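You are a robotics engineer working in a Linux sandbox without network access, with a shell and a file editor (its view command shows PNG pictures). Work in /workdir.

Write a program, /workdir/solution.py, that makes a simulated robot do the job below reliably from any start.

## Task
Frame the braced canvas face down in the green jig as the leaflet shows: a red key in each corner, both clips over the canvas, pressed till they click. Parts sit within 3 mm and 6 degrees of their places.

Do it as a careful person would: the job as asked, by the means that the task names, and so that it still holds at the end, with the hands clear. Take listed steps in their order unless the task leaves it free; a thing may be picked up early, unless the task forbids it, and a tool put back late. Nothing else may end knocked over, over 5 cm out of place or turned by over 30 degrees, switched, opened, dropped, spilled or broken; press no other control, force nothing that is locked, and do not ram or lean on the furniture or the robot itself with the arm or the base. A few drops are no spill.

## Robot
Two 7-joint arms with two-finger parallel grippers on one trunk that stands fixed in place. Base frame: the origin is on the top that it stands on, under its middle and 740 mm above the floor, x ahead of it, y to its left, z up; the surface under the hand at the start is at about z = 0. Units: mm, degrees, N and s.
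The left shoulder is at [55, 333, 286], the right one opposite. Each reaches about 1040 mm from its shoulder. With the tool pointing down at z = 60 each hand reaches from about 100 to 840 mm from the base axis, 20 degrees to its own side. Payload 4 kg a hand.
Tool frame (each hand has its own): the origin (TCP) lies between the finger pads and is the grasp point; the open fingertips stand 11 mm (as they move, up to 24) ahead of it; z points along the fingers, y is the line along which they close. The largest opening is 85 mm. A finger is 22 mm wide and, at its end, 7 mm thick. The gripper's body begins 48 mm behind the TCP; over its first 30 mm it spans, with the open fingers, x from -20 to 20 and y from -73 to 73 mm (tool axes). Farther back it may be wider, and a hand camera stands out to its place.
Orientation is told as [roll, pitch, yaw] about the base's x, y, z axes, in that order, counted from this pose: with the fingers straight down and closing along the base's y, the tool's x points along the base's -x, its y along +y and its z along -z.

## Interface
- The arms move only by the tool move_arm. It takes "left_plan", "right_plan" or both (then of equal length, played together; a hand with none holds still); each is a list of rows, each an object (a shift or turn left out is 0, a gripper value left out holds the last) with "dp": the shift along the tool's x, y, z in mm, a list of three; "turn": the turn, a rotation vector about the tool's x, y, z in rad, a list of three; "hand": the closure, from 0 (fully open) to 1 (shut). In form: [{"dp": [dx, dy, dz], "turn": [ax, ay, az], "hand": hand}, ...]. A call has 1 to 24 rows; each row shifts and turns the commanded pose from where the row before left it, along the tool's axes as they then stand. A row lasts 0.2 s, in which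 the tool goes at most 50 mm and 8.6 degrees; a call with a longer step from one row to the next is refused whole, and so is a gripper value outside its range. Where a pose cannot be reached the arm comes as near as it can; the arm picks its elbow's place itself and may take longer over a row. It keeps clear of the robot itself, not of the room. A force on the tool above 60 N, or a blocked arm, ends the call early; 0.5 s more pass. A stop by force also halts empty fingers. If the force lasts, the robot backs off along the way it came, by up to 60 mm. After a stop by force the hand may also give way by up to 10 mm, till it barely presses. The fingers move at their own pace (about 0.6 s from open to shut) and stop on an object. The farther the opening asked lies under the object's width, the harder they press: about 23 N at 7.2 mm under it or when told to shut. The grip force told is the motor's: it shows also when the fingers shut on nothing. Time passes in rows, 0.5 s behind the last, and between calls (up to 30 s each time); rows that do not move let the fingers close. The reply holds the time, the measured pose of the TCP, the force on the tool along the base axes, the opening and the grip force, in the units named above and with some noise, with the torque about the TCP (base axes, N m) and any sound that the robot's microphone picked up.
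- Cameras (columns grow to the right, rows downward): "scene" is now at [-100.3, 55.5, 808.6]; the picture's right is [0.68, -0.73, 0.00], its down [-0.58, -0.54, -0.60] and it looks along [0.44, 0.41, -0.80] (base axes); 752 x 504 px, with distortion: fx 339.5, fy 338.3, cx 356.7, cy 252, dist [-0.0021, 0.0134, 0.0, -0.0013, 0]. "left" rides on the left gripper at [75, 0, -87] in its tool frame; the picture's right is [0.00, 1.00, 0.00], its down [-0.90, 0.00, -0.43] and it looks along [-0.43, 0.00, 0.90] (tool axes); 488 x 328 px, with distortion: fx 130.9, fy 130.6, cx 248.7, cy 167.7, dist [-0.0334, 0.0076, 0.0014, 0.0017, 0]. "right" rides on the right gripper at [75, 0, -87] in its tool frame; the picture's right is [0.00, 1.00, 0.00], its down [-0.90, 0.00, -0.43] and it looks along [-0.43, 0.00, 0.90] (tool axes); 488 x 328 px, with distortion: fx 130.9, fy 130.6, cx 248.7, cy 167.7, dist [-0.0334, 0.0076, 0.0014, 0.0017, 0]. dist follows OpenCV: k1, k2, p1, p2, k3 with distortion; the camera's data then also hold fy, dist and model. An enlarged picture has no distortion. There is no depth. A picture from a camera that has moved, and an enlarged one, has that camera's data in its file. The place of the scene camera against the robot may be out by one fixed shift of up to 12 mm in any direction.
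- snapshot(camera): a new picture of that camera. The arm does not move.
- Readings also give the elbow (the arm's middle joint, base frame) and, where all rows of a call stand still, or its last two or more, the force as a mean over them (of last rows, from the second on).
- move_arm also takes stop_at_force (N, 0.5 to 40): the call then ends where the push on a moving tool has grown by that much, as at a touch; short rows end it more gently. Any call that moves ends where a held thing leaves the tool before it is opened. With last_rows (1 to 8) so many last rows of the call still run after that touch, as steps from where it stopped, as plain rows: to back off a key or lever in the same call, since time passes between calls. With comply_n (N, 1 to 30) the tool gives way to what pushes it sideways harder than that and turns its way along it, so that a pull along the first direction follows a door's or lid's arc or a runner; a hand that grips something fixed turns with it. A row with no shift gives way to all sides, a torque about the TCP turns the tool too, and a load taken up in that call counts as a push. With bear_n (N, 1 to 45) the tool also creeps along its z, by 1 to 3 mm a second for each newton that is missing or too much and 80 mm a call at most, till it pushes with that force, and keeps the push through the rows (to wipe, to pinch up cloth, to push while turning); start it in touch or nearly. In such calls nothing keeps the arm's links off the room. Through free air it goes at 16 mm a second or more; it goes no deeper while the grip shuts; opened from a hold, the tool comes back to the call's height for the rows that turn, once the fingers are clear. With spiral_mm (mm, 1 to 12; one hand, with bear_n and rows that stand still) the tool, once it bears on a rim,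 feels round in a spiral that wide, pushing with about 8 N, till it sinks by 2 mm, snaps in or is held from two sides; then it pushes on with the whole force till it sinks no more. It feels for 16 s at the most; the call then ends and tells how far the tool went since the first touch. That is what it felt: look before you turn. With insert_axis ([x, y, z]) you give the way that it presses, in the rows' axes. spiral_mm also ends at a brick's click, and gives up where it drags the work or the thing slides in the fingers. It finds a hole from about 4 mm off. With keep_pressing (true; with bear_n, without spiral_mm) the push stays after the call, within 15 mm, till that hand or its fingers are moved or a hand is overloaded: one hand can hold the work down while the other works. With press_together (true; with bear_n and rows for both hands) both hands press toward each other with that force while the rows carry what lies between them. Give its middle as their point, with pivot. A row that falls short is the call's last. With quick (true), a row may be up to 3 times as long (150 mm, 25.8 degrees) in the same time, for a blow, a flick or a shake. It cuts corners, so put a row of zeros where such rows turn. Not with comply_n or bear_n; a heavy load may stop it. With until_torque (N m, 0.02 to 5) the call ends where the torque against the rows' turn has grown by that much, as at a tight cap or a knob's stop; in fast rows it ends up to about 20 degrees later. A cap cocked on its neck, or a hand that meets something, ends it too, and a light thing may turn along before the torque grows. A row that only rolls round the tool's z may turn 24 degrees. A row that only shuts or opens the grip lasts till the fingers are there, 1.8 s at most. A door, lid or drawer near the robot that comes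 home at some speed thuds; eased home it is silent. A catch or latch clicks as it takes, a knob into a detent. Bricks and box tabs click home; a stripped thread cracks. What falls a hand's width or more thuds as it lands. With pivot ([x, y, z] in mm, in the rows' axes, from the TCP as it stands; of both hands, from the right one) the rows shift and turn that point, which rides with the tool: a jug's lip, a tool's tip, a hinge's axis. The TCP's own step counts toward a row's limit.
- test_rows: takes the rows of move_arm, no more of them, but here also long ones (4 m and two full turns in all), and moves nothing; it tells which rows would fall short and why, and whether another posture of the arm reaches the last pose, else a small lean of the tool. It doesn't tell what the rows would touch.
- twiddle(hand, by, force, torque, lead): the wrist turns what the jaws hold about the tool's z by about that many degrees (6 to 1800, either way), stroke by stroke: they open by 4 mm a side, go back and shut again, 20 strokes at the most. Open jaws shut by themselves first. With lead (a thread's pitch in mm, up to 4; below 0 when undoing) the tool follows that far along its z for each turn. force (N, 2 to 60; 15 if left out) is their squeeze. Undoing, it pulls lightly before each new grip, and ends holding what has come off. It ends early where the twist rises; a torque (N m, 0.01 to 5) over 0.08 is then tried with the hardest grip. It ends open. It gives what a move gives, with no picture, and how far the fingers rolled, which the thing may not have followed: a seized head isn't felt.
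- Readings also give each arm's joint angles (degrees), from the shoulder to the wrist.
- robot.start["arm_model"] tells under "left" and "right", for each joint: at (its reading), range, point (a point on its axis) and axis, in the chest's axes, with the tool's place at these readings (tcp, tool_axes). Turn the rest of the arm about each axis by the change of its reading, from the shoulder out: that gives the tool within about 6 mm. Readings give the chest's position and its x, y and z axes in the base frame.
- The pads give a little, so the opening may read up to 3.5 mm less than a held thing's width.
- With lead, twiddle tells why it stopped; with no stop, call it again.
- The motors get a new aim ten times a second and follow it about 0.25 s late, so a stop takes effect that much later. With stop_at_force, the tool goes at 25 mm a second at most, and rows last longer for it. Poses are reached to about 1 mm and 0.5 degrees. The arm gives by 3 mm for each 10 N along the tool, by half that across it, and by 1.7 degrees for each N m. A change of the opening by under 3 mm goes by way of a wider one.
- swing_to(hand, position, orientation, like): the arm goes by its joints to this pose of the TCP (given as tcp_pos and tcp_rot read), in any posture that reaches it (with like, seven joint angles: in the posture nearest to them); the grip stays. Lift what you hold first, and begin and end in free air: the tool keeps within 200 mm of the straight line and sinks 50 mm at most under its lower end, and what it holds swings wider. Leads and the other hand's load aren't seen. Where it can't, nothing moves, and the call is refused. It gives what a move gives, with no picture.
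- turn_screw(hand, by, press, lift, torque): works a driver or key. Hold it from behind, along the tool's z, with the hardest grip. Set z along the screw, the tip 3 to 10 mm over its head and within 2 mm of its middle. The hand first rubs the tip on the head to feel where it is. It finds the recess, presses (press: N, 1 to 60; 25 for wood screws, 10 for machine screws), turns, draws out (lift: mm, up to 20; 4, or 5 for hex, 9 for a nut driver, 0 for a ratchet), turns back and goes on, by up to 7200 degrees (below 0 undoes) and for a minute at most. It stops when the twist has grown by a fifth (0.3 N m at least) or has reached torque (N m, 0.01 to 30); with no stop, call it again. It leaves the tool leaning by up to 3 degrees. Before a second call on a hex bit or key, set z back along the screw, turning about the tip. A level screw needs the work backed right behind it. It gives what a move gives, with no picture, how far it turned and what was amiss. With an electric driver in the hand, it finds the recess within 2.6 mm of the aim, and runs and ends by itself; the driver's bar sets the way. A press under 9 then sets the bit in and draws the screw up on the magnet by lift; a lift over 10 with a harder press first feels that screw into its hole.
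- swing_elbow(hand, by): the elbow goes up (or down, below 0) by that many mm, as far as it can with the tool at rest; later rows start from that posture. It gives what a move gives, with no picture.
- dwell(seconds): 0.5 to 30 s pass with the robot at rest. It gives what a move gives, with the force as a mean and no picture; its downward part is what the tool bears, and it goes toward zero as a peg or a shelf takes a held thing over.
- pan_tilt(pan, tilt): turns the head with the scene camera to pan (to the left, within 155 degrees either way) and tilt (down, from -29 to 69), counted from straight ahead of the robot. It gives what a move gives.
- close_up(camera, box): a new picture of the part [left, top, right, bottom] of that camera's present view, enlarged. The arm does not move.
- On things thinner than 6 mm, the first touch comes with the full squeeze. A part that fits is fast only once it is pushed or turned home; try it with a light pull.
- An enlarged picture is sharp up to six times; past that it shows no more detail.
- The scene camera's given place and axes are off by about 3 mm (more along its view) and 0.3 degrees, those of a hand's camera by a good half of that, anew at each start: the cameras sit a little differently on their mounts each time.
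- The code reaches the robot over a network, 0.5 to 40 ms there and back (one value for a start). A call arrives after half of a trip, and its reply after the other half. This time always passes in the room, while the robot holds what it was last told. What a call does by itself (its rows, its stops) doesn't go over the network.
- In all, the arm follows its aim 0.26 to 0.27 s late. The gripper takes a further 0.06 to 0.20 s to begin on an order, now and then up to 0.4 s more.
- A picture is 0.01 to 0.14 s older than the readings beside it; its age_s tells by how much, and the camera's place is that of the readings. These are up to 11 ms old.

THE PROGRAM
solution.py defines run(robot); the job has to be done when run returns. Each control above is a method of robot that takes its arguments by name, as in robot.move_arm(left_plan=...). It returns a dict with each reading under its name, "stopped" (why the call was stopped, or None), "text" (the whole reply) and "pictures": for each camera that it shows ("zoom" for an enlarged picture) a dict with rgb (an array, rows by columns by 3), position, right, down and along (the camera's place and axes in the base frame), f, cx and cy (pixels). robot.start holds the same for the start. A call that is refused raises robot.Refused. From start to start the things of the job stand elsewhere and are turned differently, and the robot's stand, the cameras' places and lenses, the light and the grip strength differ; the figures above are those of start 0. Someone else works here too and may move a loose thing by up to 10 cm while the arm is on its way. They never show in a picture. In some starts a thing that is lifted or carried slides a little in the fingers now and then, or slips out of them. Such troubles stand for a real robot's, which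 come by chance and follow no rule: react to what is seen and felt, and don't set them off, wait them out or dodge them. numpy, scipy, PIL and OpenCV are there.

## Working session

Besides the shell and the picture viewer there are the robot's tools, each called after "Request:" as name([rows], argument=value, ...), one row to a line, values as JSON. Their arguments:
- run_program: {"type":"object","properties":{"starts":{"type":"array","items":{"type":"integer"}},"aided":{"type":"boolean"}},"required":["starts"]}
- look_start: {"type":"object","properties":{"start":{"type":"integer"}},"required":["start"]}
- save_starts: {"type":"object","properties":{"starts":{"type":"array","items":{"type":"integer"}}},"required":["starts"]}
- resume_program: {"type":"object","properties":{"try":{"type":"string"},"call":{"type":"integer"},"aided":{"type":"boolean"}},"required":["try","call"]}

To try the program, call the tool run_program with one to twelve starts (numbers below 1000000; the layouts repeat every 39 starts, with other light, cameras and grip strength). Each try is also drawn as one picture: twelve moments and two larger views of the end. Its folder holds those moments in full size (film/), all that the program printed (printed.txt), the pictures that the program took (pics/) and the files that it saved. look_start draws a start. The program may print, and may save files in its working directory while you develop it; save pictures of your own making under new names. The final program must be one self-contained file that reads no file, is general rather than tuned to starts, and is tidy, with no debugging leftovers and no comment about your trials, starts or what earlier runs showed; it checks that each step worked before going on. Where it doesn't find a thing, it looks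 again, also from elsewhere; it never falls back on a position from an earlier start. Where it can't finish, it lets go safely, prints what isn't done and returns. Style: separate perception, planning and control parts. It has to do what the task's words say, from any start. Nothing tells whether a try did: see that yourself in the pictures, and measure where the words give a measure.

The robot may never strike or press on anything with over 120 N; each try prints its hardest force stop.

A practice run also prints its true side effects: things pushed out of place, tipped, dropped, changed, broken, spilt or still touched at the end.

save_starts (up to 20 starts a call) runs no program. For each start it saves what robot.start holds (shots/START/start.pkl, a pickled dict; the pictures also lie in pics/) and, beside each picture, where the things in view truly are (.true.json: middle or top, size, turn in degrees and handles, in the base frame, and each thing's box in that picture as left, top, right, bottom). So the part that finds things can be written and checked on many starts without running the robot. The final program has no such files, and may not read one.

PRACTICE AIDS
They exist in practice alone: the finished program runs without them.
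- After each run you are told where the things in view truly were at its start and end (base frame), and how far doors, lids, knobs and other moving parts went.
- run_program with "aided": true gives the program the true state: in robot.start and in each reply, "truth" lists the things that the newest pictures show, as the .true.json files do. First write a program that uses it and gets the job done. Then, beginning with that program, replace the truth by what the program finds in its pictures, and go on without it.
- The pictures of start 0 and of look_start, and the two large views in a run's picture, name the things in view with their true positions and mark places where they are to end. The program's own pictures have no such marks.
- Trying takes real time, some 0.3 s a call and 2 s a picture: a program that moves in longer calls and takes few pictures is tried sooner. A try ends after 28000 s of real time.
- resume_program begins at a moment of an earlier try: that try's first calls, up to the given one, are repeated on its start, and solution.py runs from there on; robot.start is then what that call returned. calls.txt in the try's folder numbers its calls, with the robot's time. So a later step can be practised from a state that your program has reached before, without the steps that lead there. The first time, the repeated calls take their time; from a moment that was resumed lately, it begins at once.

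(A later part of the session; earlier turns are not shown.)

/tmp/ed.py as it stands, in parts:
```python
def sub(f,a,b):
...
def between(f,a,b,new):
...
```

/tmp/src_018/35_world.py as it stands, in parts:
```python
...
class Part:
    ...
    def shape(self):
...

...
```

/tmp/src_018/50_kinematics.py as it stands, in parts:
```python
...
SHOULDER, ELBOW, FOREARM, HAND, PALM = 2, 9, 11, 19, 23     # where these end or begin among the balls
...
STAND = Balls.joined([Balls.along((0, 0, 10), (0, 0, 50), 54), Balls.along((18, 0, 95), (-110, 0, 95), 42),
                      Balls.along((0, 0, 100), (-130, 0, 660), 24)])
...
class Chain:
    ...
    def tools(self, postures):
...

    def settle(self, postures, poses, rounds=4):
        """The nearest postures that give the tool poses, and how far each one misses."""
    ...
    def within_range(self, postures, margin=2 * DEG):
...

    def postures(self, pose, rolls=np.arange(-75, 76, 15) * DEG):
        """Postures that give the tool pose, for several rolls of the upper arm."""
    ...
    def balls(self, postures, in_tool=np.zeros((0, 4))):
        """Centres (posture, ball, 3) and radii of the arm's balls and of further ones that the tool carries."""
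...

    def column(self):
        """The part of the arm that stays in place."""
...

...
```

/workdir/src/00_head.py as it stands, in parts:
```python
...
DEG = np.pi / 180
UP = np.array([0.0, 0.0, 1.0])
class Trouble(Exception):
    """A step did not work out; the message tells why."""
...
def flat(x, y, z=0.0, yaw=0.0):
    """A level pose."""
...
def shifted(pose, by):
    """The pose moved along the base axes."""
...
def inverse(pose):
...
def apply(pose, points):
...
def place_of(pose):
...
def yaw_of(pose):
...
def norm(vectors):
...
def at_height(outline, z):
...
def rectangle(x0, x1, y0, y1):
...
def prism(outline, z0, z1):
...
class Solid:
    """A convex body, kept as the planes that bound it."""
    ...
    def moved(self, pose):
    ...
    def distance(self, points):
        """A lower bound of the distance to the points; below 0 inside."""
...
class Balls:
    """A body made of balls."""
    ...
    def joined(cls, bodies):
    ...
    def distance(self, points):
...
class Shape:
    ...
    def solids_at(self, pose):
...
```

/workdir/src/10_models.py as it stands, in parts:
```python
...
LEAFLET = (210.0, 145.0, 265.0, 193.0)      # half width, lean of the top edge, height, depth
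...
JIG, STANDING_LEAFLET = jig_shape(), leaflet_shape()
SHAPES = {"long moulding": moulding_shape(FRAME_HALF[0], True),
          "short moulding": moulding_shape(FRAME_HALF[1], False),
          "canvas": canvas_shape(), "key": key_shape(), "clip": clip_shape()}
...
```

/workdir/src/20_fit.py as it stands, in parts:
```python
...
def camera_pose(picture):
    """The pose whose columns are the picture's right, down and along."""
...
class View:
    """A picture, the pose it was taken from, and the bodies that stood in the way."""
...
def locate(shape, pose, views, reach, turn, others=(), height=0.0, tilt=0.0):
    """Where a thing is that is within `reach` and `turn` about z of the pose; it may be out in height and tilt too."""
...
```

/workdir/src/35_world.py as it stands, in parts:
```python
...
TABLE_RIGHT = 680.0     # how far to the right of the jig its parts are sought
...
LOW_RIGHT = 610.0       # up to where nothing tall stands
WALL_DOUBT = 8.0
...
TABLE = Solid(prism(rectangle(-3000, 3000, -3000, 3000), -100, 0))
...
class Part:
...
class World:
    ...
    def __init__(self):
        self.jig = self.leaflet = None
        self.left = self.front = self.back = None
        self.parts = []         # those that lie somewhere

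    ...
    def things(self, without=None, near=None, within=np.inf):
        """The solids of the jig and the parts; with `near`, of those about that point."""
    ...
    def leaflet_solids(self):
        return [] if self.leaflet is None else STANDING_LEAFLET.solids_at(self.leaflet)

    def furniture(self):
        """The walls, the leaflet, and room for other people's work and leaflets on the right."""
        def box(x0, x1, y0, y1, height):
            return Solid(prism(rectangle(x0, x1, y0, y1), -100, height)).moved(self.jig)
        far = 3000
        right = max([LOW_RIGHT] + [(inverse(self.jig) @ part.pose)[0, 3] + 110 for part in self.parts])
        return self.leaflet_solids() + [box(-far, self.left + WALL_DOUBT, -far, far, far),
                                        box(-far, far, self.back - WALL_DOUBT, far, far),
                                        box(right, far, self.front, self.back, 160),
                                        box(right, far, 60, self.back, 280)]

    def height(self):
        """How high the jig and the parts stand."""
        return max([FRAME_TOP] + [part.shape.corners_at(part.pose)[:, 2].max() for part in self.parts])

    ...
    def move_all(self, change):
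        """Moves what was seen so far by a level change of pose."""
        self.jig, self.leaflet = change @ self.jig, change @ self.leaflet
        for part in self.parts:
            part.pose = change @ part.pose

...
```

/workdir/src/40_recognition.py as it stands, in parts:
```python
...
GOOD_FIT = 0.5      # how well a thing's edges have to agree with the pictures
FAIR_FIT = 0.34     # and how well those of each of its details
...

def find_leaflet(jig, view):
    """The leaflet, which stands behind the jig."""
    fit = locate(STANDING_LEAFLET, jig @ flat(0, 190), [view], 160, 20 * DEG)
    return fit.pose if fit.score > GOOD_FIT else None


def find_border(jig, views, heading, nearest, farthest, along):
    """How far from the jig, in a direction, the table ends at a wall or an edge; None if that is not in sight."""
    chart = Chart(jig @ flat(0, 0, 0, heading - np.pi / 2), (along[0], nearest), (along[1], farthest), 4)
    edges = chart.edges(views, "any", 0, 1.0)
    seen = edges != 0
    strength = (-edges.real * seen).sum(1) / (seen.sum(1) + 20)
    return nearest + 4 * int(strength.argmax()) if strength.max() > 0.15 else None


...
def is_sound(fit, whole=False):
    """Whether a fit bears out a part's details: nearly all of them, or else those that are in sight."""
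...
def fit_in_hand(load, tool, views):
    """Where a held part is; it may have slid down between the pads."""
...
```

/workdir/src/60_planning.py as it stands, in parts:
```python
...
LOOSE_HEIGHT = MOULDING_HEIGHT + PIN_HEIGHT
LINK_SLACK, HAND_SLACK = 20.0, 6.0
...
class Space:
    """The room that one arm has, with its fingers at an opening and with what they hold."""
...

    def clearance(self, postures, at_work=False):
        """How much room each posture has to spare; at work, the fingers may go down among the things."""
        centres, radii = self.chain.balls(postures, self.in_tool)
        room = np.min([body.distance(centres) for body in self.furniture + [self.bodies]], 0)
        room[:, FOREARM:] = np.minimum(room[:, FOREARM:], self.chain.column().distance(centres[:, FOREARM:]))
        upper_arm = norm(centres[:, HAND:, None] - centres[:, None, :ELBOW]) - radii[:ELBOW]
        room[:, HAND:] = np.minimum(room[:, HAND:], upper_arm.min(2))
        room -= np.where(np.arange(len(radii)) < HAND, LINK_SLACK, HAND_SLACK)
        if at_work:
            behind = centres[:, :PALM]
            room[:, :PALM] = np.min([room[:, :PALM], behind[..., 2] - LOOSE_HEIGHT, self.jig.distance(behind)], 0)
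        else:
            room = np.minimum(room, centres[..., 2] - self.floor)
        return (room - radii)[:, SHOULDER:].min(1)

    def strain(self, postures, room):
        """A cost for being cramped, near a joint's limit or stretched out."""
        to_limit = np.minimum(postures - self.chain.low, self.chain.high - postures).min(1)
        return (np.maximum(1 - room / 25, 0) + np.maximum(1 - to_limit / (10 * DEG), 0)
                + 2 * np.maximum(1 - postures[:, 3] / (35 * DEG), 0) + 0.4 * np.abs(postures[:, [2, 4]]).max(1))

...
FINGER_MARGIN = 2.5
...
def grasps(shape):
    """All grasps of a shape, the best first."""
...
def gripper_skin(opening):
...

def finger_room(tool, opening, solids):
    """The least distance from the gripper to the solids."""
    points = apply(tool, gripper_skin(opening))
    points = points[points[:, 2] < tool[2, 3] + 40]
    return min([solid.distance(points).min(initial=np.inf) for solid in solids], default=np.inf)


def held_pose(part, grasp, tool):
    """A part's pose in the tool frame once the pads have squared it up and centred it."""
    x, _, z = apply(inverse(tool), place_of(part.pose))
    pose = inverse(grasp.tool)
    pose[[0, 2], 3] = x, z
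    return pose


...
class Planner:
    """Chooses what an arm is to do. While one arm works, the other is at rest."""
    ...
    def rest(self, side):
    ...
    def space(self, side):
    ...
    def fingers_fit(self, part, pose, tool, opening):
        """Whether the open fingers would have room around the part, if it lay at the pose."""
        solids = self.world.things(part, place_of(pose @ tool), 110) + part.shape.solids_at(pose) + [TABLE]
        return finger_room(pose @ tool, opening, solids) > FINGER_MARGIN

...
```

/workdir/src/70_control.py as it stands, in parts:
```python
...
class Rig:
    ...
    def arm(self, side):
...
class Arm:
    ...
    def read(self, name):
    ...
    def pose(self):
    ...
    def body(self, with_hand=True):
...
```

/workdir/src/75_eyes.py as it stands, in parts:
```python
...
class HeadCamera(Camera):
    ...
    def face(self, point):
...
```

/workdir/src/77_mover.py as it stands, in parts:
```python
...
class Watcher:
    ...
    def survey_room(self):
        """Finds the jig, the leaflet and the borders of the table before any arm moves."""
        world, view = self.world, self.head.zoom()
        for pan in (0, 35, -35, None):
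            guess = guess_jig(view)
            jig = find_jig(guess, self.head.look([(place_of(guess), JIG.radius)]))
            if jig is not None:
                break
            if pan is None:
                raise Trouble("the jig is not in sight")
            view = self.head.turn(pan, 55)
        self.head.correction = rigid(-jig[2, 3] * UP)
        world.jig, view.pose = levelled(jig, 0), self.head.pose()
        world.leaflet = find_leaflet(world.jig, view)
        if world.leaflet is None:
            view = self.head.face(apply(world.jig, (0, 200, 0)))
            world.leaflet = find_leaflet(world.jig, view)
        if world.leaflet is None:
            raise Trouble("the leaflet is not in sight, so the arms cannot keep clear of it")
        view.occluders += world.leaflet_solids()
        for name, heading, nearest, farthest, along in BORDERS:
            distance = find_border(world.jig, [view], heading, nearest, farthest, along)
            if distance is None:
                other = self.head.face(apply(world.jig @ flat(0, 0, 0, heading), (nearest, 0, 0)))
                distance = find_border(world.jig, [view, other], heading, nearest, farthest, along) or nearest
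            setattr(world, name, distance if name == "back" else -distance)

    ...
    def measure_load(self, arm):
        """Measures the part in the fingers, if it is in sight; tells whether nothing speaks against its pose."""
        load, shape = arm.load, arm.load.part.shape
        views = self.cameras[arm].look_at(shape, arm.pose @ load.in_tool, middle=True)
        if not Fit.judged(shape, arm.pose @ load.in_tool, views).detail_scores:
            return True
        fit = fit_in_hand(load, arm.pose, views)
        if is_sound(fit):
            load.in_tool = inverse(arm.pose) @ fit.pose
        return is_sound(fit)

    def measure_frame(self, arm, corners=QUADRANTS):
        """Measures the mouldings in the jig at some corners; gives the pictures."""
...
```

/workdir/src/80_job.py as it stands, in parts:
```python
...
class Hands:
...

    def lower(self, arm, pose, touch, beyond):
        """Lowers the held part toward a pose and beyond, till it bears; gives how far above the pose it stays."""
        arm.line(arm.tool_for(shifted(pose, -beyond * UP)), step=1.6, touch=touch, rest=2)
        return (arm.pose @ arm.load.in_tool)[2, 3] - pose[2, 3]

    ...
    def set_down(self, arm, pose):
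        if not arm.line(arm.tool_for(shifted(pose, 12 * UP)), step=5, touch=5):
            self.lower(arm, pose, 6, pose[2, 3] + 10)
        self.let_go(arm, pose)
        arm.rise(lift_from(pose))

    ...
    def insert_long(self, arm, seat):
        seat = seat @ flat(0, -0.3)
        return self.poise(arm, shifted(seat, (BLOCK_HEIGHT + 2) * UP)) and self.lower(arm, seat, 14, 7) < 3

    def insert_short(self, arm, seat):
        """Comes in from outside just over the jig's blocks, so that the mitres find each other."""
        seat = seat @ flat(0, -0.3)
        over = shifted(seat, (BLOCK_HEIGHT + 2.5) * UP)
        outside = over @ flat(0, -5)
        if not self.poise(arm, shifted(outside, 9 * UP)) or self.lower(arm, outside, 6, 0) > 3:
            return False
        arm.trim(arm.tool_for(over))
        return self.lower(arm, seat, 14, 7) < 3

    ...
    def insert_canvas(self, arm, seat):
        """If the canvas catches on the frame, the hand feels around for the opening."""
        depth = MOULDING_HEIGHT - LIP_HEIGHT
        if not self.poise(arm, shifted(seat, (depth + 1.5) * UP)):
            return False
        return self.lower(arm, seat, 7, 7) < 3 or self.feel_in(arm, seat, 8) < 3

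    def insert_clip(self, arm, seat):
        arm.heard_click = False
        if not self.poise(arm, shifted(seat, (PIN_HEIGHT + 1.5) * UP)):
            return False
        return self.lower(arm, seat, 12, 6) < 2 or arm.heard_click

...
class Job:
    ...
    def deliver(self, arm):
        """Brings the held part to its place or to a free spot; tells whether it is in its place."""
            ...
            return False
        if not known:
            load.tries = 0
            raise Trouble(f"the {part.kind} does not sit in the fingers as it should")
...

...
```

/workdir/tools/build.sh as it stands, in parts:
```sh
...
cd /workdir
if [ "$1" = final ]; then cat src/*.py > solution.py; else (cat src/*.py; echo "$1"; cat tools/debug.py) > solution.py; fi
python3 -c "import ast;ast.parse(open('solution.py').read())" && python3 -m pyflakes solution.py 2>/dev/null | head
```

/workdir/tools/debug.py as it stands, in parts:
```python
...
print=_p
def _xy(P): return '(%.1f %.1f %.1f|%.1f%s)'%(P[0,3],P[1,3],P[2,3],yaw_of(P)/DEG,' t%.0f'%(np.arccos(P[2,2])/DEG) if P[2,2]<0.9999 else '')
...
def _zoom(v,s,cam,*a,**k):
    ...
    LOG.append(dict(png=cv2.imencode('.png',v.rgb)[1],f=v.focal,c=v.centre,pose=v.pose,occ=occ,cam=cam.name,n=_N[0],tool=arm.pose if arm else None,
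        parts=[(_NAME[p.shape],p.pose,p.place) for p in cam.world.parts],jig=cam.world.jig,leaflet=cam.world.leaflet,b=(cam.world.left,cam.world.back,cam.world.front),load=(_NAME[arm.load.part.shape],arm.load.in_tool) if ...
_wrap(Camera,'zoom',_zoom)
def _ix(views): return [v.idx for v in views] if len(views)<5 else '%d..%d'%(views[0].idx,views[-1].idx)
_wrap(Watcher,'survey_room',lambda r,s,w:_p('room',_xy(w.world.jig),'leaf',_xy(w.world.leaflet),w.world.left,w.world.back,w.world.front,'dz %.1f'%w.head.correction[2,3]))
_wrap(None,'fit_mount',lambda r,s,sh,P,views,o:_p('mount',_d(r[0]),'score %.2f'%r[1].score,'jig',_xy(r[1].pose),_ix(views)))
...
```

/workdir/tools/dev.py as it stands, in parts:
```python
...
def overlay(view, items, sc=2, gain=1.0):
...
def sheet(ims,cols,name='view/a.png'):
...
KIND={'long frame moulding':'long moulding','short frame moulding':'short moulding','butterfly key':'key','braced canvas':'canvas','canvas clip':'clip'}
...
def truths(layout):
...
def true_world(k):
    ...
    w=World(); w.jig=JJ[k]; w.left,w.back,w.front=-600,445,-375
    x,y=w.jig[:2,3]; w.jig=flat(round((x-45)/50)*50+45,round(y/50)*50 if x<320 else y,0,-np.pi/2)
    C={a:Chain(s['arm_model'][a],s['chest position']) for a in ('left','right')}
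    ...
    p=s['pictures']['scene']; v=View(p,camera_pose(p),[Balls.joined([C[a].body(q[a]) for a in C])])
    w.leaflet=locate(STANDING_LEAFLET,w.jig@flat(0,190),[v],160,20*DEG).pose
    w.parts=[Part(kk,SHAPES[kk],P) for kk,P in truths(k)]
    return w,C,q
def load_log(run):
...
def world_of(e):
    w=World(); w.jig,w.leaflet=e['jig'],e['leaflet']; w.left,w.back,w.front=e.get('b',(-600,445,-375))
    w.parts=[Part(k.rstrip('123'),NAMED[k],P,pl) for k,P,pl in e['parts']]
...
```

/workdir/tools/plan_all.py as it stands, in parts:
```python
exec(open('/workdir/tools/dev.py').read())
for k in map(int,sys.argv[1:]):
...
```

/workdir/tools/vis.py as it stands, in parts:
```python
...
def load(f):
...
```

View /workdir/view/a.png

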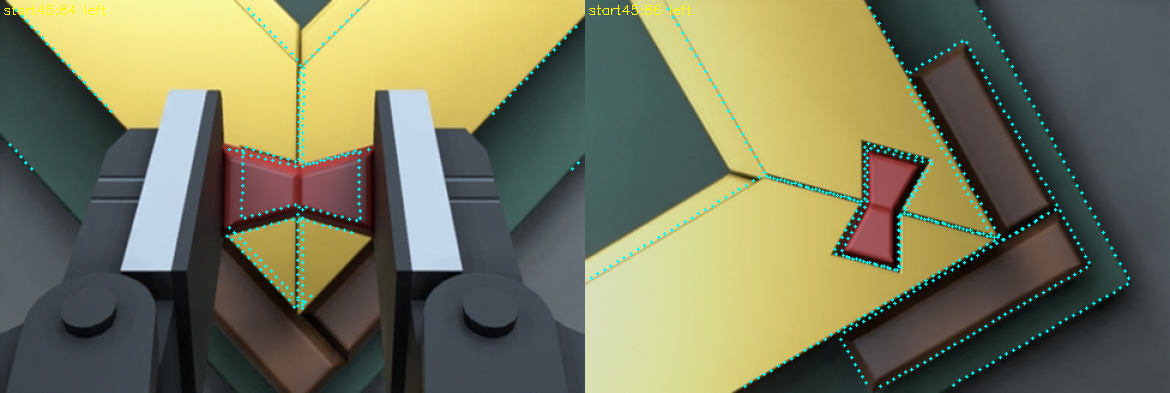

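```bash
cd /workdir && cat > /tmp/ed1.py <<'E'
exec(open('/tmp/ed.py').read())
f='src/77_mover.py'
sub(f,"""        fit = fit_in_hand(load, arm.pose, views)
        if is_sound(fit):
            load.in_tool = inverse(arm.pose) @ fit.pose
        return is_sound(fit)
""","""        fit = fit_in_hand(load, arm.pose, views)
        plain = min([fit.score] + fit.detail_scores) > FAIR_FIT
        if plain:
            load.in_tool = inverse(arm.pose) @ fit.pose
        return plain
""")
f='src/80_job.py'
sub(f,"        if not known:\n","        if not known and part.wear < 1:     # after some tries, touch has to tell\n")
sub(f,"""    def lower(self, arm, pose, touch, beyond):""","""    def lower(self, arm, pose, touch, beyond=14.0):""")
sub(f,"self.lower(arm, seat, 14, 7) < 3\n\n    def insert_short","self.lower(arm, seat, 14) < 3\n\n    def insert_short")
sub(f,"return self.lower(arm, seat, 14, 7) < 3","return self.lower(arm, seat, 14) < 3")
sub(f,"self.lower(arm, seat, 7, 7) < 3","self.lower(arm, seat, 7) < 3")
sub(f,"self.lower(arm, seat, 12, 6) < 2","self.lower(arm, seat, 12) < 2")
sub(f,"self.lower(arm, pose, 6, pose[2, 3] + 10)","self.lower(arm, pose, 6, pose[2, 3] + 14)")
f='src/60_planning.py'
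between(f,"    def clearance(self, postures, at_work=False):","    def strain(",'''    def clearance(self, postures, at_work=False):
        """How much room each posture has to spare; at work, the fingers may go in among the things."""
        centres, radii = self.chain.balls(postures, self.in_tool)
        room = self.bodies.distance(centres)
        room[:, FOREARM:] = np.minimum(room[:, FOREARM:], self.chain.column().distance(centres[:, FOREARM:]))
        if at_work:
            room = np.min([room, centres[..., 2] - LOOSE_HEIGHT, self.jig.distance(centres)], 0)
            room[:, PALM:] = np.inf
        else:
            room = np.minimum(room, centres[..., 2] - self.floor)
        room = np.min([room] + [body.distance(centres) for body in self.furniture], 0)
        upper_arm = norm(centres[:, HAND:, None] - centres[:, None, :ELBOW]) - radii[:ELBOW]
        room[:, HAND:] = np.minimum(room[:, HAND:], upper_arm.min(2))
        slack = np.where(np.arange(len(radii)) < HAND, LINK_SLACK, HAND_SLACK)
        return (room - radii - slack)[:, SHOULDER:].min(1)

''')
sub(f,"""        solids = self.world.things(part, place_of(pose @ tool), 110) + part.shape.solids_at(pose) + [TABLE]
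        return finger_room(pose @ tool, opening, solids) > FINGER_MARGIN""","""        point = place_of(pose @ tool)
        bodies = self.world.things(part, point, 110) + part.shape.solids_at(pose) + [TABLE]
        fixtures = [body for body in self.fixtures() if body.distance(point) < 130]
        return (finger_room(pose @ tool, opening, bodies) > FINGER_MARGIN
                and finger_room(pose @ tool, opening, fixtures, np.inf) > FINGER_MARGIN)""")
between(f,"def finger_room(","def held_pose(",'''def finger_room(tool, opening, bodies, height=40.0):
    """The least distance from the gripper, up to a height over the TCP, to the bodies."""
    points = apply(tool, gripper_skin(opening))
    points = points[points[:, 2] < tool[2, 3] + height]
    return min([body.distance(points).min(initial=np.inf) for body in bodies], default=np.inf)


''')
f='tools/dev.py'
sub(f,"x,y=w.jig[:2,3]; w.jig=flat(round((x-45)/50)*50+45,round(y/50)*50 if x<320 else y,0,-np.pi/2)","x,y=w.jig[:2,3]; yaw=round(yaw_of(w.jig)/DEG/45)*45; w.jig=flat(round((x-45)/50)*50+45,round(y/50)*50,0,-np.pi/2) if yaw==-90 else flat(347,217,0,yaw*DEG)")
sub(f,"    w.parts=[Part(kk,SHAPES[kk],P) for kk,P in truths(k)]\n","    w.parts=[Part(kk,SHAPES[kk],P) for kk,P in truths(k)+([('key',flat(60.1,405.2,0,47*DEG))] if k==3 else [])]\n")
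E
python3 /tmp/ed1.py; grep -n "Room\|room (" runs/01[78]_start43/trace.txt | head -3; (timeout 280 python3 tools/plan_all.py 4 18 > /tmp/a.txt 2>&1 &) ; timeout 280 python3 tools/plan_all.py 3 10; cat /tmp/a.txt
```

```text
layout 3 jig [295.   0.] -90 11
  park [('1/7s', -25), ('1/7s', 40)]
   short moulding [ 380. -173.] left -> None [ 120. -140.] lean 0 gc 5.0 cost 5.6  1/3s 1/1s t 17.0
   key [ 60. 405.] left -> None [150. 405.] lean 60 gc 5.0 cost 7.5  2/7s DRAG t 17.6
  total 48 s
layout 10 jig [295.   0.] -90 11
  park [('1/7s', -25), ('1/7s', 40)]
   long moulding [339. 531.] left -> None [339. 501.] lean 12 gc 1.0 cost 3.1 1/8s 2/5s DRAG t 14.3
   key [289. 159.] right -> None [ 360. -220.] lean 12 gc 7.3 cost 10.4  1/9s 2/7s t 10.0
  total 39 s
layout 4 jig [347. 217.] -135 11
  park [('1/7s', -40), ('1/6s', 40)]
   key [221. 430.] right -> 3 [214. 199.] lean 12 gc 0.7 cost 5.9 2/7s NONE[4.9] 2/4s t 0.3
   canvas [ 125. -140.] left -> 0 [347. 217.] lean 0 gc 0.0 cost 2.2 NONE[5.3] 2/5s 1/2s t 1.0
   clip [182. 327.] right -> 0 [291. 273.] lean 12 gc 1.2 cost 5.6 1/8s NONE[5.1] 1/5s t 0.8
  total 26 s
layout 18 jig [347. 217.] -135 11
  park [('1/7s', -40), ('1/7s', 40)]
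   clip [238. 398.] right -> 0 [291. 273.] lean 12 gc 1.7 cost 6.4 1/8s NONE[5.0] 1/7s t 0.8
  total 16 sgrep: runs/01[78]_start43/trace.txt: No such file or directory
```

```bash
cd /workdir && ls runs | grep "start43\|start57\|start4$\|start18"; cat > /tmp/t27.py <<'E'
exec(open('/workdir/tools/dev.py').read())
w,C,q=true_world(3); P=Planner(w,C); part=w.parts[-1]; sp=P.space('left')
for g in grasps(part.shape):
    lean=np.degrees(np.arcsin(g.tool[2,0]))
    if lean<30 or g.opening>g.width+10 or g.cost>11.2: continue
    T=part.pose@g.tool; ab=sp.chain.postures(shifted(T,75*UP))
    if not len(ab): continue
    dn,miss=sp.chain.settle(ab,T)
    print('%.0f w %.0f c %.1f'%(lean,g.width,g.cost),round(yaw_of(T)/DEG),len(ab),'room',sp.clearance(ab,True).max().round(),sp.clearance(dn,True).max().round(),'rng',sp.chain.within_range(dn,3*DEG).sum(),'fix %.1f'%finger_room(T,g.opening,P.fixtures(),np.inf),P.fingers_fit(part,part.pose,g.tool,g.opening))
E
python3 /tmp/t27.py | head -30; python3 -c "
import cv2,numpy as np
cv2.imwrite('view/a.png',np.hstack([cv2.imread('shots/%d/pics/000_scene.png'%k) for k in (4,18)]))"
```

```text
014_start43
36 w 22 c 4.2 -43 5 room -11.0 -7.0 rng 0 fix -0.9 False
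48 w 22 c 6.2 -43 10 room -40.0 -39.0 rng 10 fix -1.1 False
36 w 12 c 6.7 -133 6 room -23.0 -28.0 rng 0 fix 2.5 True
36 w 22 c 6.8 -43 5 room -14.0 -7.0 rng 0 fix -2.1 False
36 w 22 c 8.2 -43 4 room -11.0 -11.0 rng 0 fix -5.7 False
36 w 22 c 8.2 -43 7 room -9.0 -10.0 rng 1 fix 3.7 True
60 w 22 c 8.5 -43 10 room -68.0 -68.0 rng 10 fix -0.7 False
48 w 12 c 8.7 -133 10 room -51.0 -52.0 rng 10 fix 2.3 False
48 w 22 c 8.8 -43 10 room -40.0 -39.0 rng 10 fix -0.9 False
36 w 12 c 9.3 -133 6 room -22.0 -24.0 rng 0 fix 1.2 False
48 w 22 c 10.2 -43 10 room -35.0 -34.0 rng 10 fix -5.3 False
48 w 22 c 10.2 -43 10 room -44.0 -43.0 rng 10 fix 3.5 True
36 w 12 c 10.7 -133 4 room -29.0 -113.0 rng 0 fix -2.1 False
36 w 12 c 10.7 -133 9 room -18.0 -20.0 rng 3 fix 7.2 True
36 w 22 c 10.8 -43 4 room -16.0 -11.0 rng 0 fix -6.7 False
36 w 22 c 10.8 -43 8 room -14.0 -9.0 rng 0 fix 2.4 False
60 w 12 c 11.0 -133 10 room -81.0 -81.0 rng 10 fix 2.6 True
60 w 22 c 11.1 -43 10 room -70.0 -69.0 rng 10 fix 1.1 False
```

View /workdir/view/a.png

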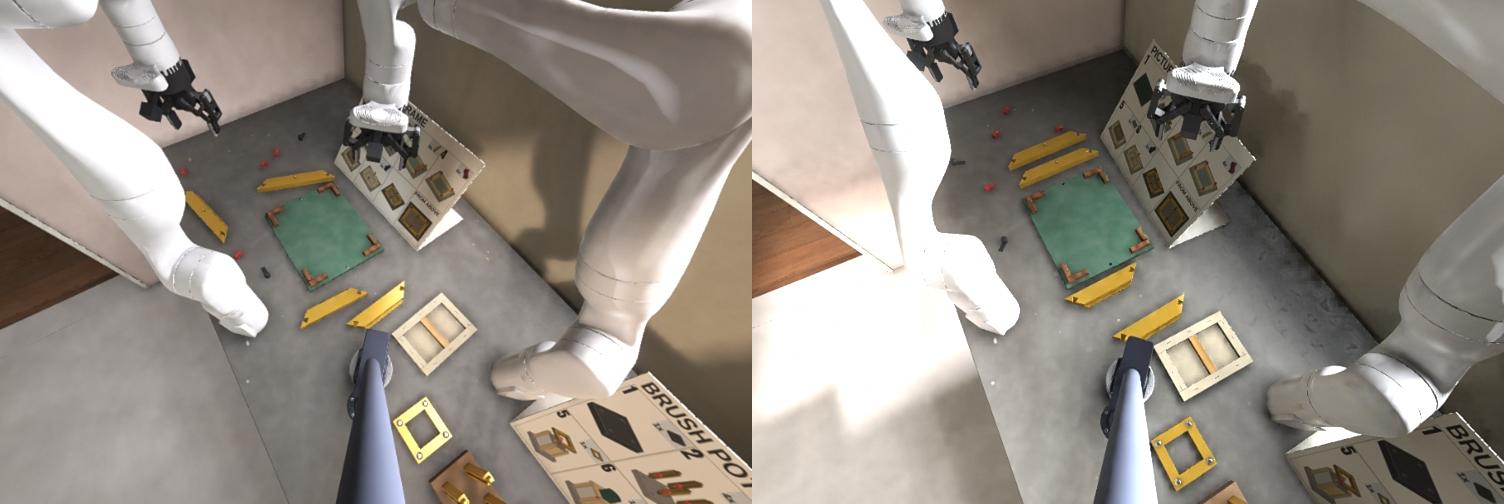

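```bash
cd /workdir && cat > /tmp/t28.py <<'E'
exec(open('/workdir/tools/dev.py').read())
JJ=pickle.load(open('/workdir/tools/jigs.pkl','rb'))
for k in range(20):
    seen={}
    for f in sorted(glob.glob('/workdir/shots/%d/pics/*.true.json'%k)):
        for t in json.load(open(f))['things']:
            if t['name'] not in KIND:
                p=apply(inverse(JJ[k]),t['centre']); seen[(t['name'],round(p[0]/20))]=(p.round(),round(t['yaw']-yaw_of(JJ[k])/DEG),t.get('size'))
    print(k,'R',apply(inverse(JJ[k]),(60,-330,0))[:2].round(),[(n[0][:14],*v[0].astype(int).tolist(),v[1]) for n,v in seen.items() if 'post' not in n[0]], min([v[0][0] for n,v in seen.items() if 'post' in n[0]],default=None))
E
python3 /tmp/t28.py; cat > /tmp/t29.py <<'E'
exec(open('/workdir/tools/dev.py').read())
ims=[]
for k in (4,18,0,14):
    w,C,q=true_world(k); s=pickle.load(open('/workdir/shots/%d/start.pkl'%k,'rb')); p=s['pictures']['scene']; v=View(p,camera_pose(p),[Balls.joined([C[a].body(q[a]) for a in C])])
    f=locate(STANDING_LEAFLET,w.jig@flat(880,190),[v],200,20*DEG); Q=inverse(w.jig)@f.pose; print(k,f.score,Q[:2,3],yaw_of(Q)/DEG, 'own',(inverse(w.jig)@w.leaflet)[:2,3])
    ims.append(overlay(v,[(STANDING_LEAFLET,f.pose)],1))
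sheet(ims,2)
E
python3 /tmp/t29.py
```

```text
0 R [ 733. -242.] [('square pot rim', 566, -72, 9, 0)] 672.0
1 R [ 238. -231.] [('picture frame ', 3, 285, 133, 0)] None
2 R [ 628. -231.] [('picture frame ', -2, 270, 133, -3), ('square pot rim', 560, -62, 9, 0)] None
3 R [ 333. -230.] [('picture frame ', 48, 314, 133, 2)] None
4 R [597. 180.] [('picture frame ', -10, 281, 133, 4)] None
5 R [ 629. -243.] [('picture frame ', 80, 255, 133, 3), ('square pot rim', 562, -73, 9, 0)] None
6 R [ 682. -190.] [('square pot rim', 565, -70, 9, 0), ('picture frame ', 9, 294, 133, -9)] 671.0
7 R [ 225. -236.] [('picture frame ', -81, 291, 133, 4), ('square pot rim', 558, -65, 9, 0)] 664.0
8 R [ 236. -237.] [('picture frame ', -46, 275, 133, -4)] None
9 R [ 232. -229.] [('picture frame ', -73, 275, 133, 1), ('square pot rim', 565, -59, 9, 0)] 671.0
10 R [ 324. -227.] [('picture frame ', -54, 296, 133, -11)] None
11 R [ 226. -226.] [('picture frame ', -112, 292, 133, -5), ('square pot rim', 558, -54, 9, 0)] 664.0
12 R [ 623. -231.] [('square pot rim', 555, -61, 9, 0)] None
13 R [ 326. -235.] [('picture frame ', -73, 315, 133, 3)] None
14 R [ 723. -241.] [('square pot rim', 557, -70, 9, 0)] 663.0
15 R [ 634. -244.] [('picture frame ', 86, 234, 133, -7), ('square pot rim', 567, -73, 9, 0)] None
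16 R [ 722. -230.] [('square pot rim', 556, -60, 9, 0)] 661.0
17 R [ 273. -244.] [('picture frame ', 55, 272, 133, -7)] None
18 R [582. 188.] [('picture frame ', -48, 263, 133, -3)] None
19 R [ 233. -236.] [('picture frame ', -66, 314, 133, 2)] None
4 0.6684620911044129 [861.04 111.88] 0.36808547760780813 own [-14.  184.9]
18 0.64622869815632 [879.79 115.22] 0.5245931868867303 own [-36.8  163.65]
0 0.7355459086231199 [870.86 114.12] -0.034106334009405666 own [ 33.21 221.21]
14 0.6526269179422577 [871.33 111.64] 0.33569764625990745 own [ 66.36 211.05]
```

```bash
cd /workdir && cat > /tmp/ed1.py <<'E'
exec(open('/tmp/ed.py').read())
f='src/35_world.py'
sub(f,"        self.jig = self.leaflet = None\n","        self.jig = None\n        self.leaflets = []      # this job's, and that of other people's work if it was in sight\n")
sub(f,"        return [] if self.leaflet is None else STANDING_LEAFLET.solids_at(self.leaflet)","        return [solid for pose in self.leaflets for solid in STANDING_LEAFLET.solids_at(pose)]")
between(f,'''        """The walls, the leaflet, and room''',"    def height(self)",'''        """The walls, the leaflets, and room for other people's work on the right."""
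        def box(x0, x1, y0, y1, height):
            return Solid(prism(rectangle(x0, x1, y0, y1), -100, height)).moved(self.jig)
        far = 3000
        right = max([LOW_RIGHT] + [(inverse(self.jig) @ part.pose)[0, 3] + 110 for part in self.parts])
        unseen_leaflet = [box(right, far, 60, self.back, 280)] if len(self.leaflets) < 2 else []
        return self.leaflet_solids() + unseen_leaflet + [box(-far, self.left + WALL_DOUBT, -far, far, far),
                                                         box(-far, far, self.back - WALL_DOUBT, far, far),
                                                         box(right, far, self.front, self.back, 160)]

''')
sub(f,"self.jig, self.leaflet = change @ self.jig, change @ self.leaflet","self.jig, self.leaflets = change @ self.jig, [change @ pose for pose in self.leaflets]")
f='src/40_recognition.py'
between(f,"def find_leaflet(","def find_border(",'''def find_leaflet(guess, view):
    """A list that holds the pose of a leaflet about the guess, if the view shows one."""
    fit = locate(STANDING_LEAFLET, guess, [view], 160, 20 * DEG)
    return [fit.pose] if fit.score > GOOD_FIT and len(fit.points) > 30 else []


''')
f='src/77_mover.py'
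between(f,"        world.leaflet = find_leaflet(world.jig, view)\n        if world.leaflet is None:\n            view","        view.occluders +=",'''        behind, beside = (world.jig @ flat(x, 170) for x in (0, TABLE_RIGHT + LEAFLET[0]))
        other = find_leaflet(beside, view)
        own = find_leaflet(behind, view)
        if not own:
            view = self.head.face(place_of(behind))
            own = find_leaflet(behind, view)
        if not own:
            raise Trouble("the leaflet is not in sight, so the arms cannot keep clear of it")
        world.leaflets = own + other
''')
f='tools/debug.py'
sub(f,"leaflet=cam.world.leaflet,","leaflet=cam.world.leaflets,")
sub(f,"'leaf',_xy(w.world.leaflet),","'leaf',*[_xy(inverse(w.world.jig)@P) for P in w.world.leaflets],")
f='tools/dev.py'
sub(f,"w.leaflet=locate(STANDING_LEAFLET,w.jig@flat(0,190),[v],160,20*DEG).pose","w.leaflets=[locate(STANDING_LEAFLET,w.jig@flat(0,170),[v],160,20*DEG).pose]+find_leaflet(w.jig@flat(890,170),v)")
sub(f,"w.jig,w.leaflet=e['jig'],e['leaflet'];","w.jig,w.leaflets=e['jig'],(e['leaflet'] if isinstance(e['leaflet'],list) else [e['leaflet']]);")
E
python3 /tmp/ed1.py; grep -n "\.leaflet\b" src/*.py; cat > /tmp/t29.py <<'E'
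exec(open('/workdir/tools/dev.py').read())
for k in range(20):
    w,C,q=true_world(k); s=pickle.load(open('/workdir/shots/%d/start.pkl'%k,'rb')); p=s['pictures']['scene']; v=View(p,camera_pose(p),[Balls.joined([C[a].body(q[a]) for a in C]+[STAND])])
    out=[]
    for x in (0,890):
        f=locate(STANDING_LEAFLET,w.jig@flat(x,170),[v],160,20*DEG); Q=inverse(w.jig)@f.pose; out+=['%.2f n%d'%(f.score,len(f.points)),Q[:2,3].round(),round(yaw_of(Q)/DEG)]
    print(k,*out)
E
(timeout 280 python3 tools/plan_all.py 4 18 > /tmp/a.txt 2>&1 &) ; python3 /tmp/t29.py; sleep 20; cat /tmp/a.txt
```

```text
0 0.74 n80 [ 33. 221.] 2 0.74 n29 [870. 112.] -1
1 0.73 n75 [-21. 184.] -1 0.50 n13 [943. 222.] 4
2 0.70 n68 [  1. 169.] -4 0.66 n32 [870. 108.] 0
3 0.68 n79 [ 47. 212.] 2 0.58 n11 [839.  66.] 1
4 0.67 n63 [-14. 185.] 5 0.67 n29 [861. 112.] 0
5 0.76 n75 [ 86. 184.] 3 0.69 n32 [875. 118.] 0
6 0.67 n79 [-12. 208.] -9 0.66 n38 [864. 110.] 0
7 0.66 n81 [-63. 204.] 5 0.61 n40 [876. 108.] 0
8 0.76 n78 [-63. 186.] -5 0.65 n21 [869. 124.] 3
9 0.83 n76 [-74. 171.] 1 0.52 n25 [909. 123.] 2
10 0.69 n73 [-56. 189.] -11 0.00 n0 [890. 170.] 0
11 0.72 n67 [-106.  184.] -5 0.39 n10 [831.  84.] 13
12 0.86 n92 [-54. 190.] 7 0.59 n19 [879.  99.] -2
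13 0.75 n68 [-65. 218.] 4 0.53 n15 [870. 112.] 0
14 0.72 n80 [ 66. 211.] -1 0.65 n48 [871. 111.] 0
15 0.68 n60 [ 65. 156.] -7 0.52 n28 [870. 129.] 1
16 0.74 n86 [-19. 169.] 0 0.72 n23 [878.  99.] -1
17 0.62 n83 [ 56. 196.] -7 0.61 n19 [897. 151.] 5
18 0.63 n74 [-37. 163.] -4 0.65 n25 [879. 112.] 0
19 0.69 n65 [-70. 217.] 3 0.55 n42 [862. 110.] -1
```

```bash
cd /workdir && sleep 15; cat /tmp/a.txt; cat > /tmp/t30.py <<'E'
exec(open('/workdir/tools/dev.py').read())
w,C,q=true_world(4); w.leaflets=w.leaflets[:1]+[w.jig@flat(871,112)]; P=Planner(w,C)
for s in C:
    o='left' if s=='right' else 'right'
    outward=-np.sign(C[s].shoulder[1]); ps=np.array([(outward*sw,-8,0,62,0,100,0) for sw in (40,25,10,-5,-20,-35,-50)])*DEG
    sp=Space(w,C[s],C[o].column()); print(s,sp.clearance(ps).round(),'start',sp.clearance(q[s][None]).round(), np.degrees(q[s]).round(), np.degrees(P.rest(s)).round(), apply(inverse(w.jig),C[s].tools(P.rest(s))[0,:3,3]).round())
E
python3 /tmp/t30.py
```

```text
layout 4 jig [347. 217.] -135 11
  park [('1/7s', -40), ('1/6s', 40)]
   key [221. 430.] right -> 3 [214. 199.] lean 12 gc 0.7 cost 5.9 2/7s NONE[4.0] 2/4s t 0.3
   canvas [ 125. -140.] left -> 0 [347. 217.] lean 0 gc 0.0 cost 2.2 NONE[5.9] 2/5s 1/2s t 1.0
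   clip [182. 327.] right -> 0 [291. 273.] lean 12 gc 1.2 cost 5.6 1/8s NONE[5.6] 1/5s t 0.8
  total 27 s
layout 18 jig [347. 217.] -135 11
  park [('1/7s', -40), ('1/7s', 40)]
   clip [238. 398.] right -> 0 [291. 273.] lean 12 gc 1.7 cost 6.4 1/8s NONE[4.5] 1/7s t 0.8
  total 15 s
left [154. 154. 160. 169. 183. 198. 198.] start [187.] [   5.    9.   37.   98.   -6.   74. -147.] [-40.  -8.   0.  62.   0. 100.   0.] [-207. -253.  609.]
right [   9.   13.    7.  -54. -104. -132. -136.] start [38.] [ 54.  27.   3.  69.  -1.  84. 129.] [ 25.  -8.   0.  62.   0. 100.   0.] [278. 296. 609.]
```

```bash
cd /workdir && ls /tmp/none_4* /tmp/none_18*; cat > /tmp/t31.py <<'E'
exec(open('/workdir/tools/dev.py').read())
for fn in sorted(glob.glob('/tmp/none_4_*')+glob.glob('/tmp/none_18_*')):
    k,side,a,b,qo,opening,parts,load=pickle.load(open(fn,'rb'))
    w,C,q=true_world(k); w.parts=[Part(kk,SHAPES[kk],P,pl) for kk,P,pl in parts]
    o='left' if side=='right' else 'right'
    sp=Space(w,C[side],C[o].body(qo),opening)
    path=np.linspace(a,b,9); print(fn,len(w.leaflets),side,np.degrees(a).round(),np.degrees(b).round(),sp.clearance(path).round())
    c,r=C[side].balls(path,sp.in_tool)
    for n,body in list(enumerate(sp.furniture))+[('bodies',sp.bodies)]:
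        d=(body.distance(c)-r)[:,SHOULDER:]
        if d.min()<25: print('   ',n,d.min(1).round(),d.argmin(1)+SHOULDER)
E
python3 /tmp/t31.py
```

```text
/tmp/none_18_10.pkl
/tmp/none_4_10.pkl
/tmp/none_4_7.pkl
/tmp/none_4_8.pkl
/tmp/none_18_10.pkl 1 right [ 40.  -8.   0.  62.   0. 100.   0.] [ 67.  69. -45.  37.  48.  73. -32.] [  5.   6.   4.   1.  -4. -10.  -4.   0.   3.]
    1 [25. 26. 24. 21. 16. 10. 16. 20. 23.] [2 2 2 2 2 3 3 3 3]
/tmp/none_4_10.pkl 1 right [ 40.  -8.   0.  62.   0. 100.   0.] [ 58.  59. -45.  64.  37.  59.   9.] [ 5.  6.  5.  3. -1. -6. -6. -1.  4.]
    1 [25. 26. 25. 23. 19. 14. 14. 19. 24.] [2 2 2 2 2 2 3 3 3]
    bodies [223. 210. 203. 202. 200. 162.  97.  53.  10.] [10 10 10 10 16 23 23 23 23]
/tmp/none_4_7.pkl 1 right [ 40.  -8.   0.  62.   0. 100.   0.] [ 71.  74. -45.  22.  44.  78.  -6.] [ 5.  6.  4.  0. -6. -9. -3. -0.  1.]
    1 [25. 26. 24. 20. 14. 11. 17. 20. 21.] [2 2 2 2 2 3 3 3 3]
/tmp/none_4_8.pkl 1 right [ 38.  68. -74.  73.  52.  79.  75.] [ 40.  -8.   0.  62.   0. 100.   0.] [11.  6. -1. -9. -4.  1.  4.  6.  5.]
    1 [31. 26. 19. 11. 16. 21. 24. 26. 25.] [2 2 2 2 2 2 2 2 2]
```

```bash
cd /workdir && cat > /tmp/ed1.py <<'E'
exec(open('/tmp/ed.py').read())
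f='src/35_world.py'
sub(f,"        self.jig = None\n        self.leaflets = []      # this job's, and that of other people's work if it was in sight\n","        self.jig = self.leaflet = None\n")
sub(f,"        return [solid for pose in self.leaflets for solid in STANDING_LEAFLET.solids_at(pose)]","        return [] if self.leaflet is None else STANDING_LEAFLET.solids_at(self.leaflet)")
between(f,'''        """The walls, the leaflets, and room''',"    def height(self)",'''        """The walls, the leaflet, and room on the right for other people's work and a leaflet leaning behind it."""
        def box(x0, x1, y0, y1, height, lean=0.0):
            foot, top = rectangle(x0, x1, y0, y1), rectangle(x0, x1, y0 + lean, y1)
            return Solid(np.vstack([at_height(foot, 0), at_height(top, height)])).moved(self.jig)
        far = 3000
        right = max([LOW_RIGHT] + [(inverse(self.jig) @ part.pose)[0, 3] + 110 for part in self.parts])
        return self.leaflet_solids() + [box(-far, self.left + WALL_DOUBT, -far, far, far),
                                        box(-far, far, self.back - WALL_DOUBT, far, far),
                                        box(right, far, self.front, self.back, 160),
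                                        box(right + 30, far, 60, self.back, 280, LEAFLET[1])]

''')
sub(f,"self.jig, self.leaflets = change @ self.jig, [change @ pose for pose in self.leaflets]","self.jig, self.leaflet = change @ self.jig, change @ self.leaflet")
f='src/40_recognition.py'
between(f,"def find_leaflet(","def find_border(",'''def find_leaflet(jig, view):
    """The leaflet, which stands behind the jig."""
    fit = locate(STANDING_LEAFLET, jig @ flat(0, 190), [view], 160, 20 * DEG)
    return fit.pose if fit.score > GOOD_FIT and len(fit.points) > 40 else None


''')
f='src/77_mover.py'
between(f,"        behind, beside = ","        view.occluders +=",'''        world.leaflet = find_leaflet(world.jig, view)
        if world.leaflet is None:
            view = self.head.face(apply(world.jig, (0, 200, 0)))
            world.leaflet = find_leaflet(world.jig, view)
        if world.leaflet is None:
            raise Trouble("the leaflet is not in sight, so the arms cannot keep clear of it")
''')
f='tools/debug.py'
sub(f,"leaflet=cam.world.leaflets,","leaflet=cam.world.leaflet,")
sub(f,"'leaf',*[_xy(inverse(w.world.jig)@P) for P in w.world.leaflets],","'leaf',_xy(w.world.leaflet),")
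f='tools/dev.py'
sub(f,"w.leaflets=[locate(STANDING_LEAFLET,w.jig@flat(0,170),[v],160,20*DEG).pose]+find_leaflet(w.jig@flat(890,170),v)","w.leaflet=find_leaflet(w.jig,v)")
sub(f,"w.jig,w.leaflets=e['jig'],(e['leaflet'] if isinstance(e['leaflet'],list) else [e['leaflet']]);","w.jig,w.leaflet=e['jig'],e['leaflet'];")
E
python3 /tmp/ed1.py; rm /tmp/none_*; (timeout 280 python3 tools/plan_all.py 4 18 1 2 5 6 7 > /tmp/a.txt 2>&1 &) ;  timeout 280 python3 tools/plan_all.py 9 11 12 13 14 15 16 17 19; cat /tmp/a.txt
```

```text
layout 9 jig [ 295. -100.] -90 11
  park [('1/7s', -10), ('1/7s', 40)]
  total 18 s
layout 11 jig [ 295. -100.] -90 11
  park [('1/7s', -10), ('1/7s', 40)]
   key [214. 377.] right -> None [400. 120.] lean 12 gc 3.2 cost 4.2  1/4s 1/2s t 4.0
  total 20 s
layout 12 jig [295. 300.] -90 11
  park [('1/4s', -40), ('1/7s', 40)]
   long moulding [224. 488.] left -> 0 [214. 300.] lean 36 gc 3.7 cost 5.6  1/2s 1/3s t 1.1
  total 16 s
layout 13 jig [295.   0.] -90 11
  park [('1/7s', -25), ('1/7s', 40)]
   clip [101. 257.] right -> 1 [374.   0.] lean 24 gc 3.0 cost 6.0 2/4s 1/5s 1/2s t 1.5
  total 16 s
layout 14 jig [295. 400.] -90 11
  park [('1/5s', -40), ('1/7s', 40)]
   clip [ 33. 473.] left -> None [440. 580.] lean 24 gc 2.0 cost 3.9  1/6s 1/3s t 8.2
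  total 20 s
layout 15 jig [295. 300.] -90 11
  park [('1/4s', -40), ('1/7s', 40)]
   long moulding [195. 515.] left -> 0 [214. 300.] lean 36 gc 3.7 cost 5.6  1/2s 1/4s t 1.1
   short moulding [ 99. 107.] right -> None [320.   0.] lean 0 gc 0.0 cost 1.8 2/4s 1/4s 1/1s t 9.1
   clip [287. 723.] left -> 0 [216. 300.] lean 24 gc 3.0 cost 4.6  1/2s 1/4s t 1.9
  total 24 s
layout 16 jig [295. 400.] -90 11
  park [('1/4s', -40), ('1/7s', 40)]
   key [ 65. 455.] left -> 3 [213. 293.] lean 36 gc 3.7 cost 6.3  1/5s 1/5s t 0.3
  total 12 s
layout 17 jig [295. -50.] -90 11
  park [('1/7s', -10), ('1/7s', 40)]
   key [79. 35.] left -> 3 [ 213. -157.] lean 12 gc 3.2 cost 5.8 1/3s 2/4s 1/3s t 1.2
  total 16 s
layout 19 jig [ 295. -100.] -90 11
  park [('1/7s', -10), ('1/7s', 40)]
   key [193. 400.] right -> None [360. 120.] lean 24 gc 4.5 cost 7.9  1/6s 1/6s t 12.5
   key [280.  60.] right -> None [360. 120.] lean 12 gc 7.3 cost 8.3  1/3s 1/3s t 9.5
  total 39 s
layout 4 jig [347. 217.] -135 11
  park [('1/7s', -40), ('1/6s', 40)]
  total 12 s
layout 18 jig [347. 217.] -135 11
  park [('1/7s', -40), ('1/7s', 40)]
  total 13 s
layout 1 jig [ 295. -100.] -90 11
  park [('1/7s', -10), ('1/7s', 40)]
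  total 17 s
layout 2 jig [295. 300.] -90 11
  park [('1/4s', -40), ('1/7s', 40)]
   long moulding [311. 497.] left -> 0 [214. 300.] lean 36 gc 3.7 cost 5.6  1/2s 1/3s t 1.4
   clip [480. 586.] left -> 0 [216. 300.] lean 24 gc 3.5 cost 5.8  1/3s 1/3s t 1.5
  total 14 s
layout 5 jig [295. 300.] -90 11
  park [('1/4s', -40), ('1/7s', 40)]
   long moulding [365. 484.] left -> None [ 80. 160.] lean 12 gc 3.0 cost 6.8  2/10s 2/4s t 10.9
   clip [ 70. 430.] left -> 0 [216. 300.] lean 36 gc 3.7 cost 7.2  2/8s 1/4s t 0.5
  total 23 s
layout 6 jig [245. 350.] -90 11
  park [('1/4s', -40), ('1/7s', 40)]
   long moulding [275. 674.] left -> 0 [164. 350.] lean 36 gc 4.5 cost 7.2  1/4s 1/2s t 3.2
   key [ 48. 792.] left -> 2 [163. 457.] lean 36 gc 3.7 cost 6.8  2/11s 1/1s t 2.0
   key [ 62. 703.] left -> None [390.  50.] lean 0 gc 0.0 cost 1.4  2/4s 2/7s t 2.7
   clip [  3. 639.] left -> 0 [166. 350.] lean 36 gc 4.0 cost 8.3  2/9s 2/4s t 1.8
  total 19 s
layout 7 jig [ 295. -100.] -90 11
  park [('1/7s', -10), ('1/7s', 40)]
  total 17 s/workdir/tools/plan_all.py:21: RuntimeWarning: invalid value encountered in arccos
  lean=np.degrees(np.arccos(-tr.grasp.tool[2,2]))
```

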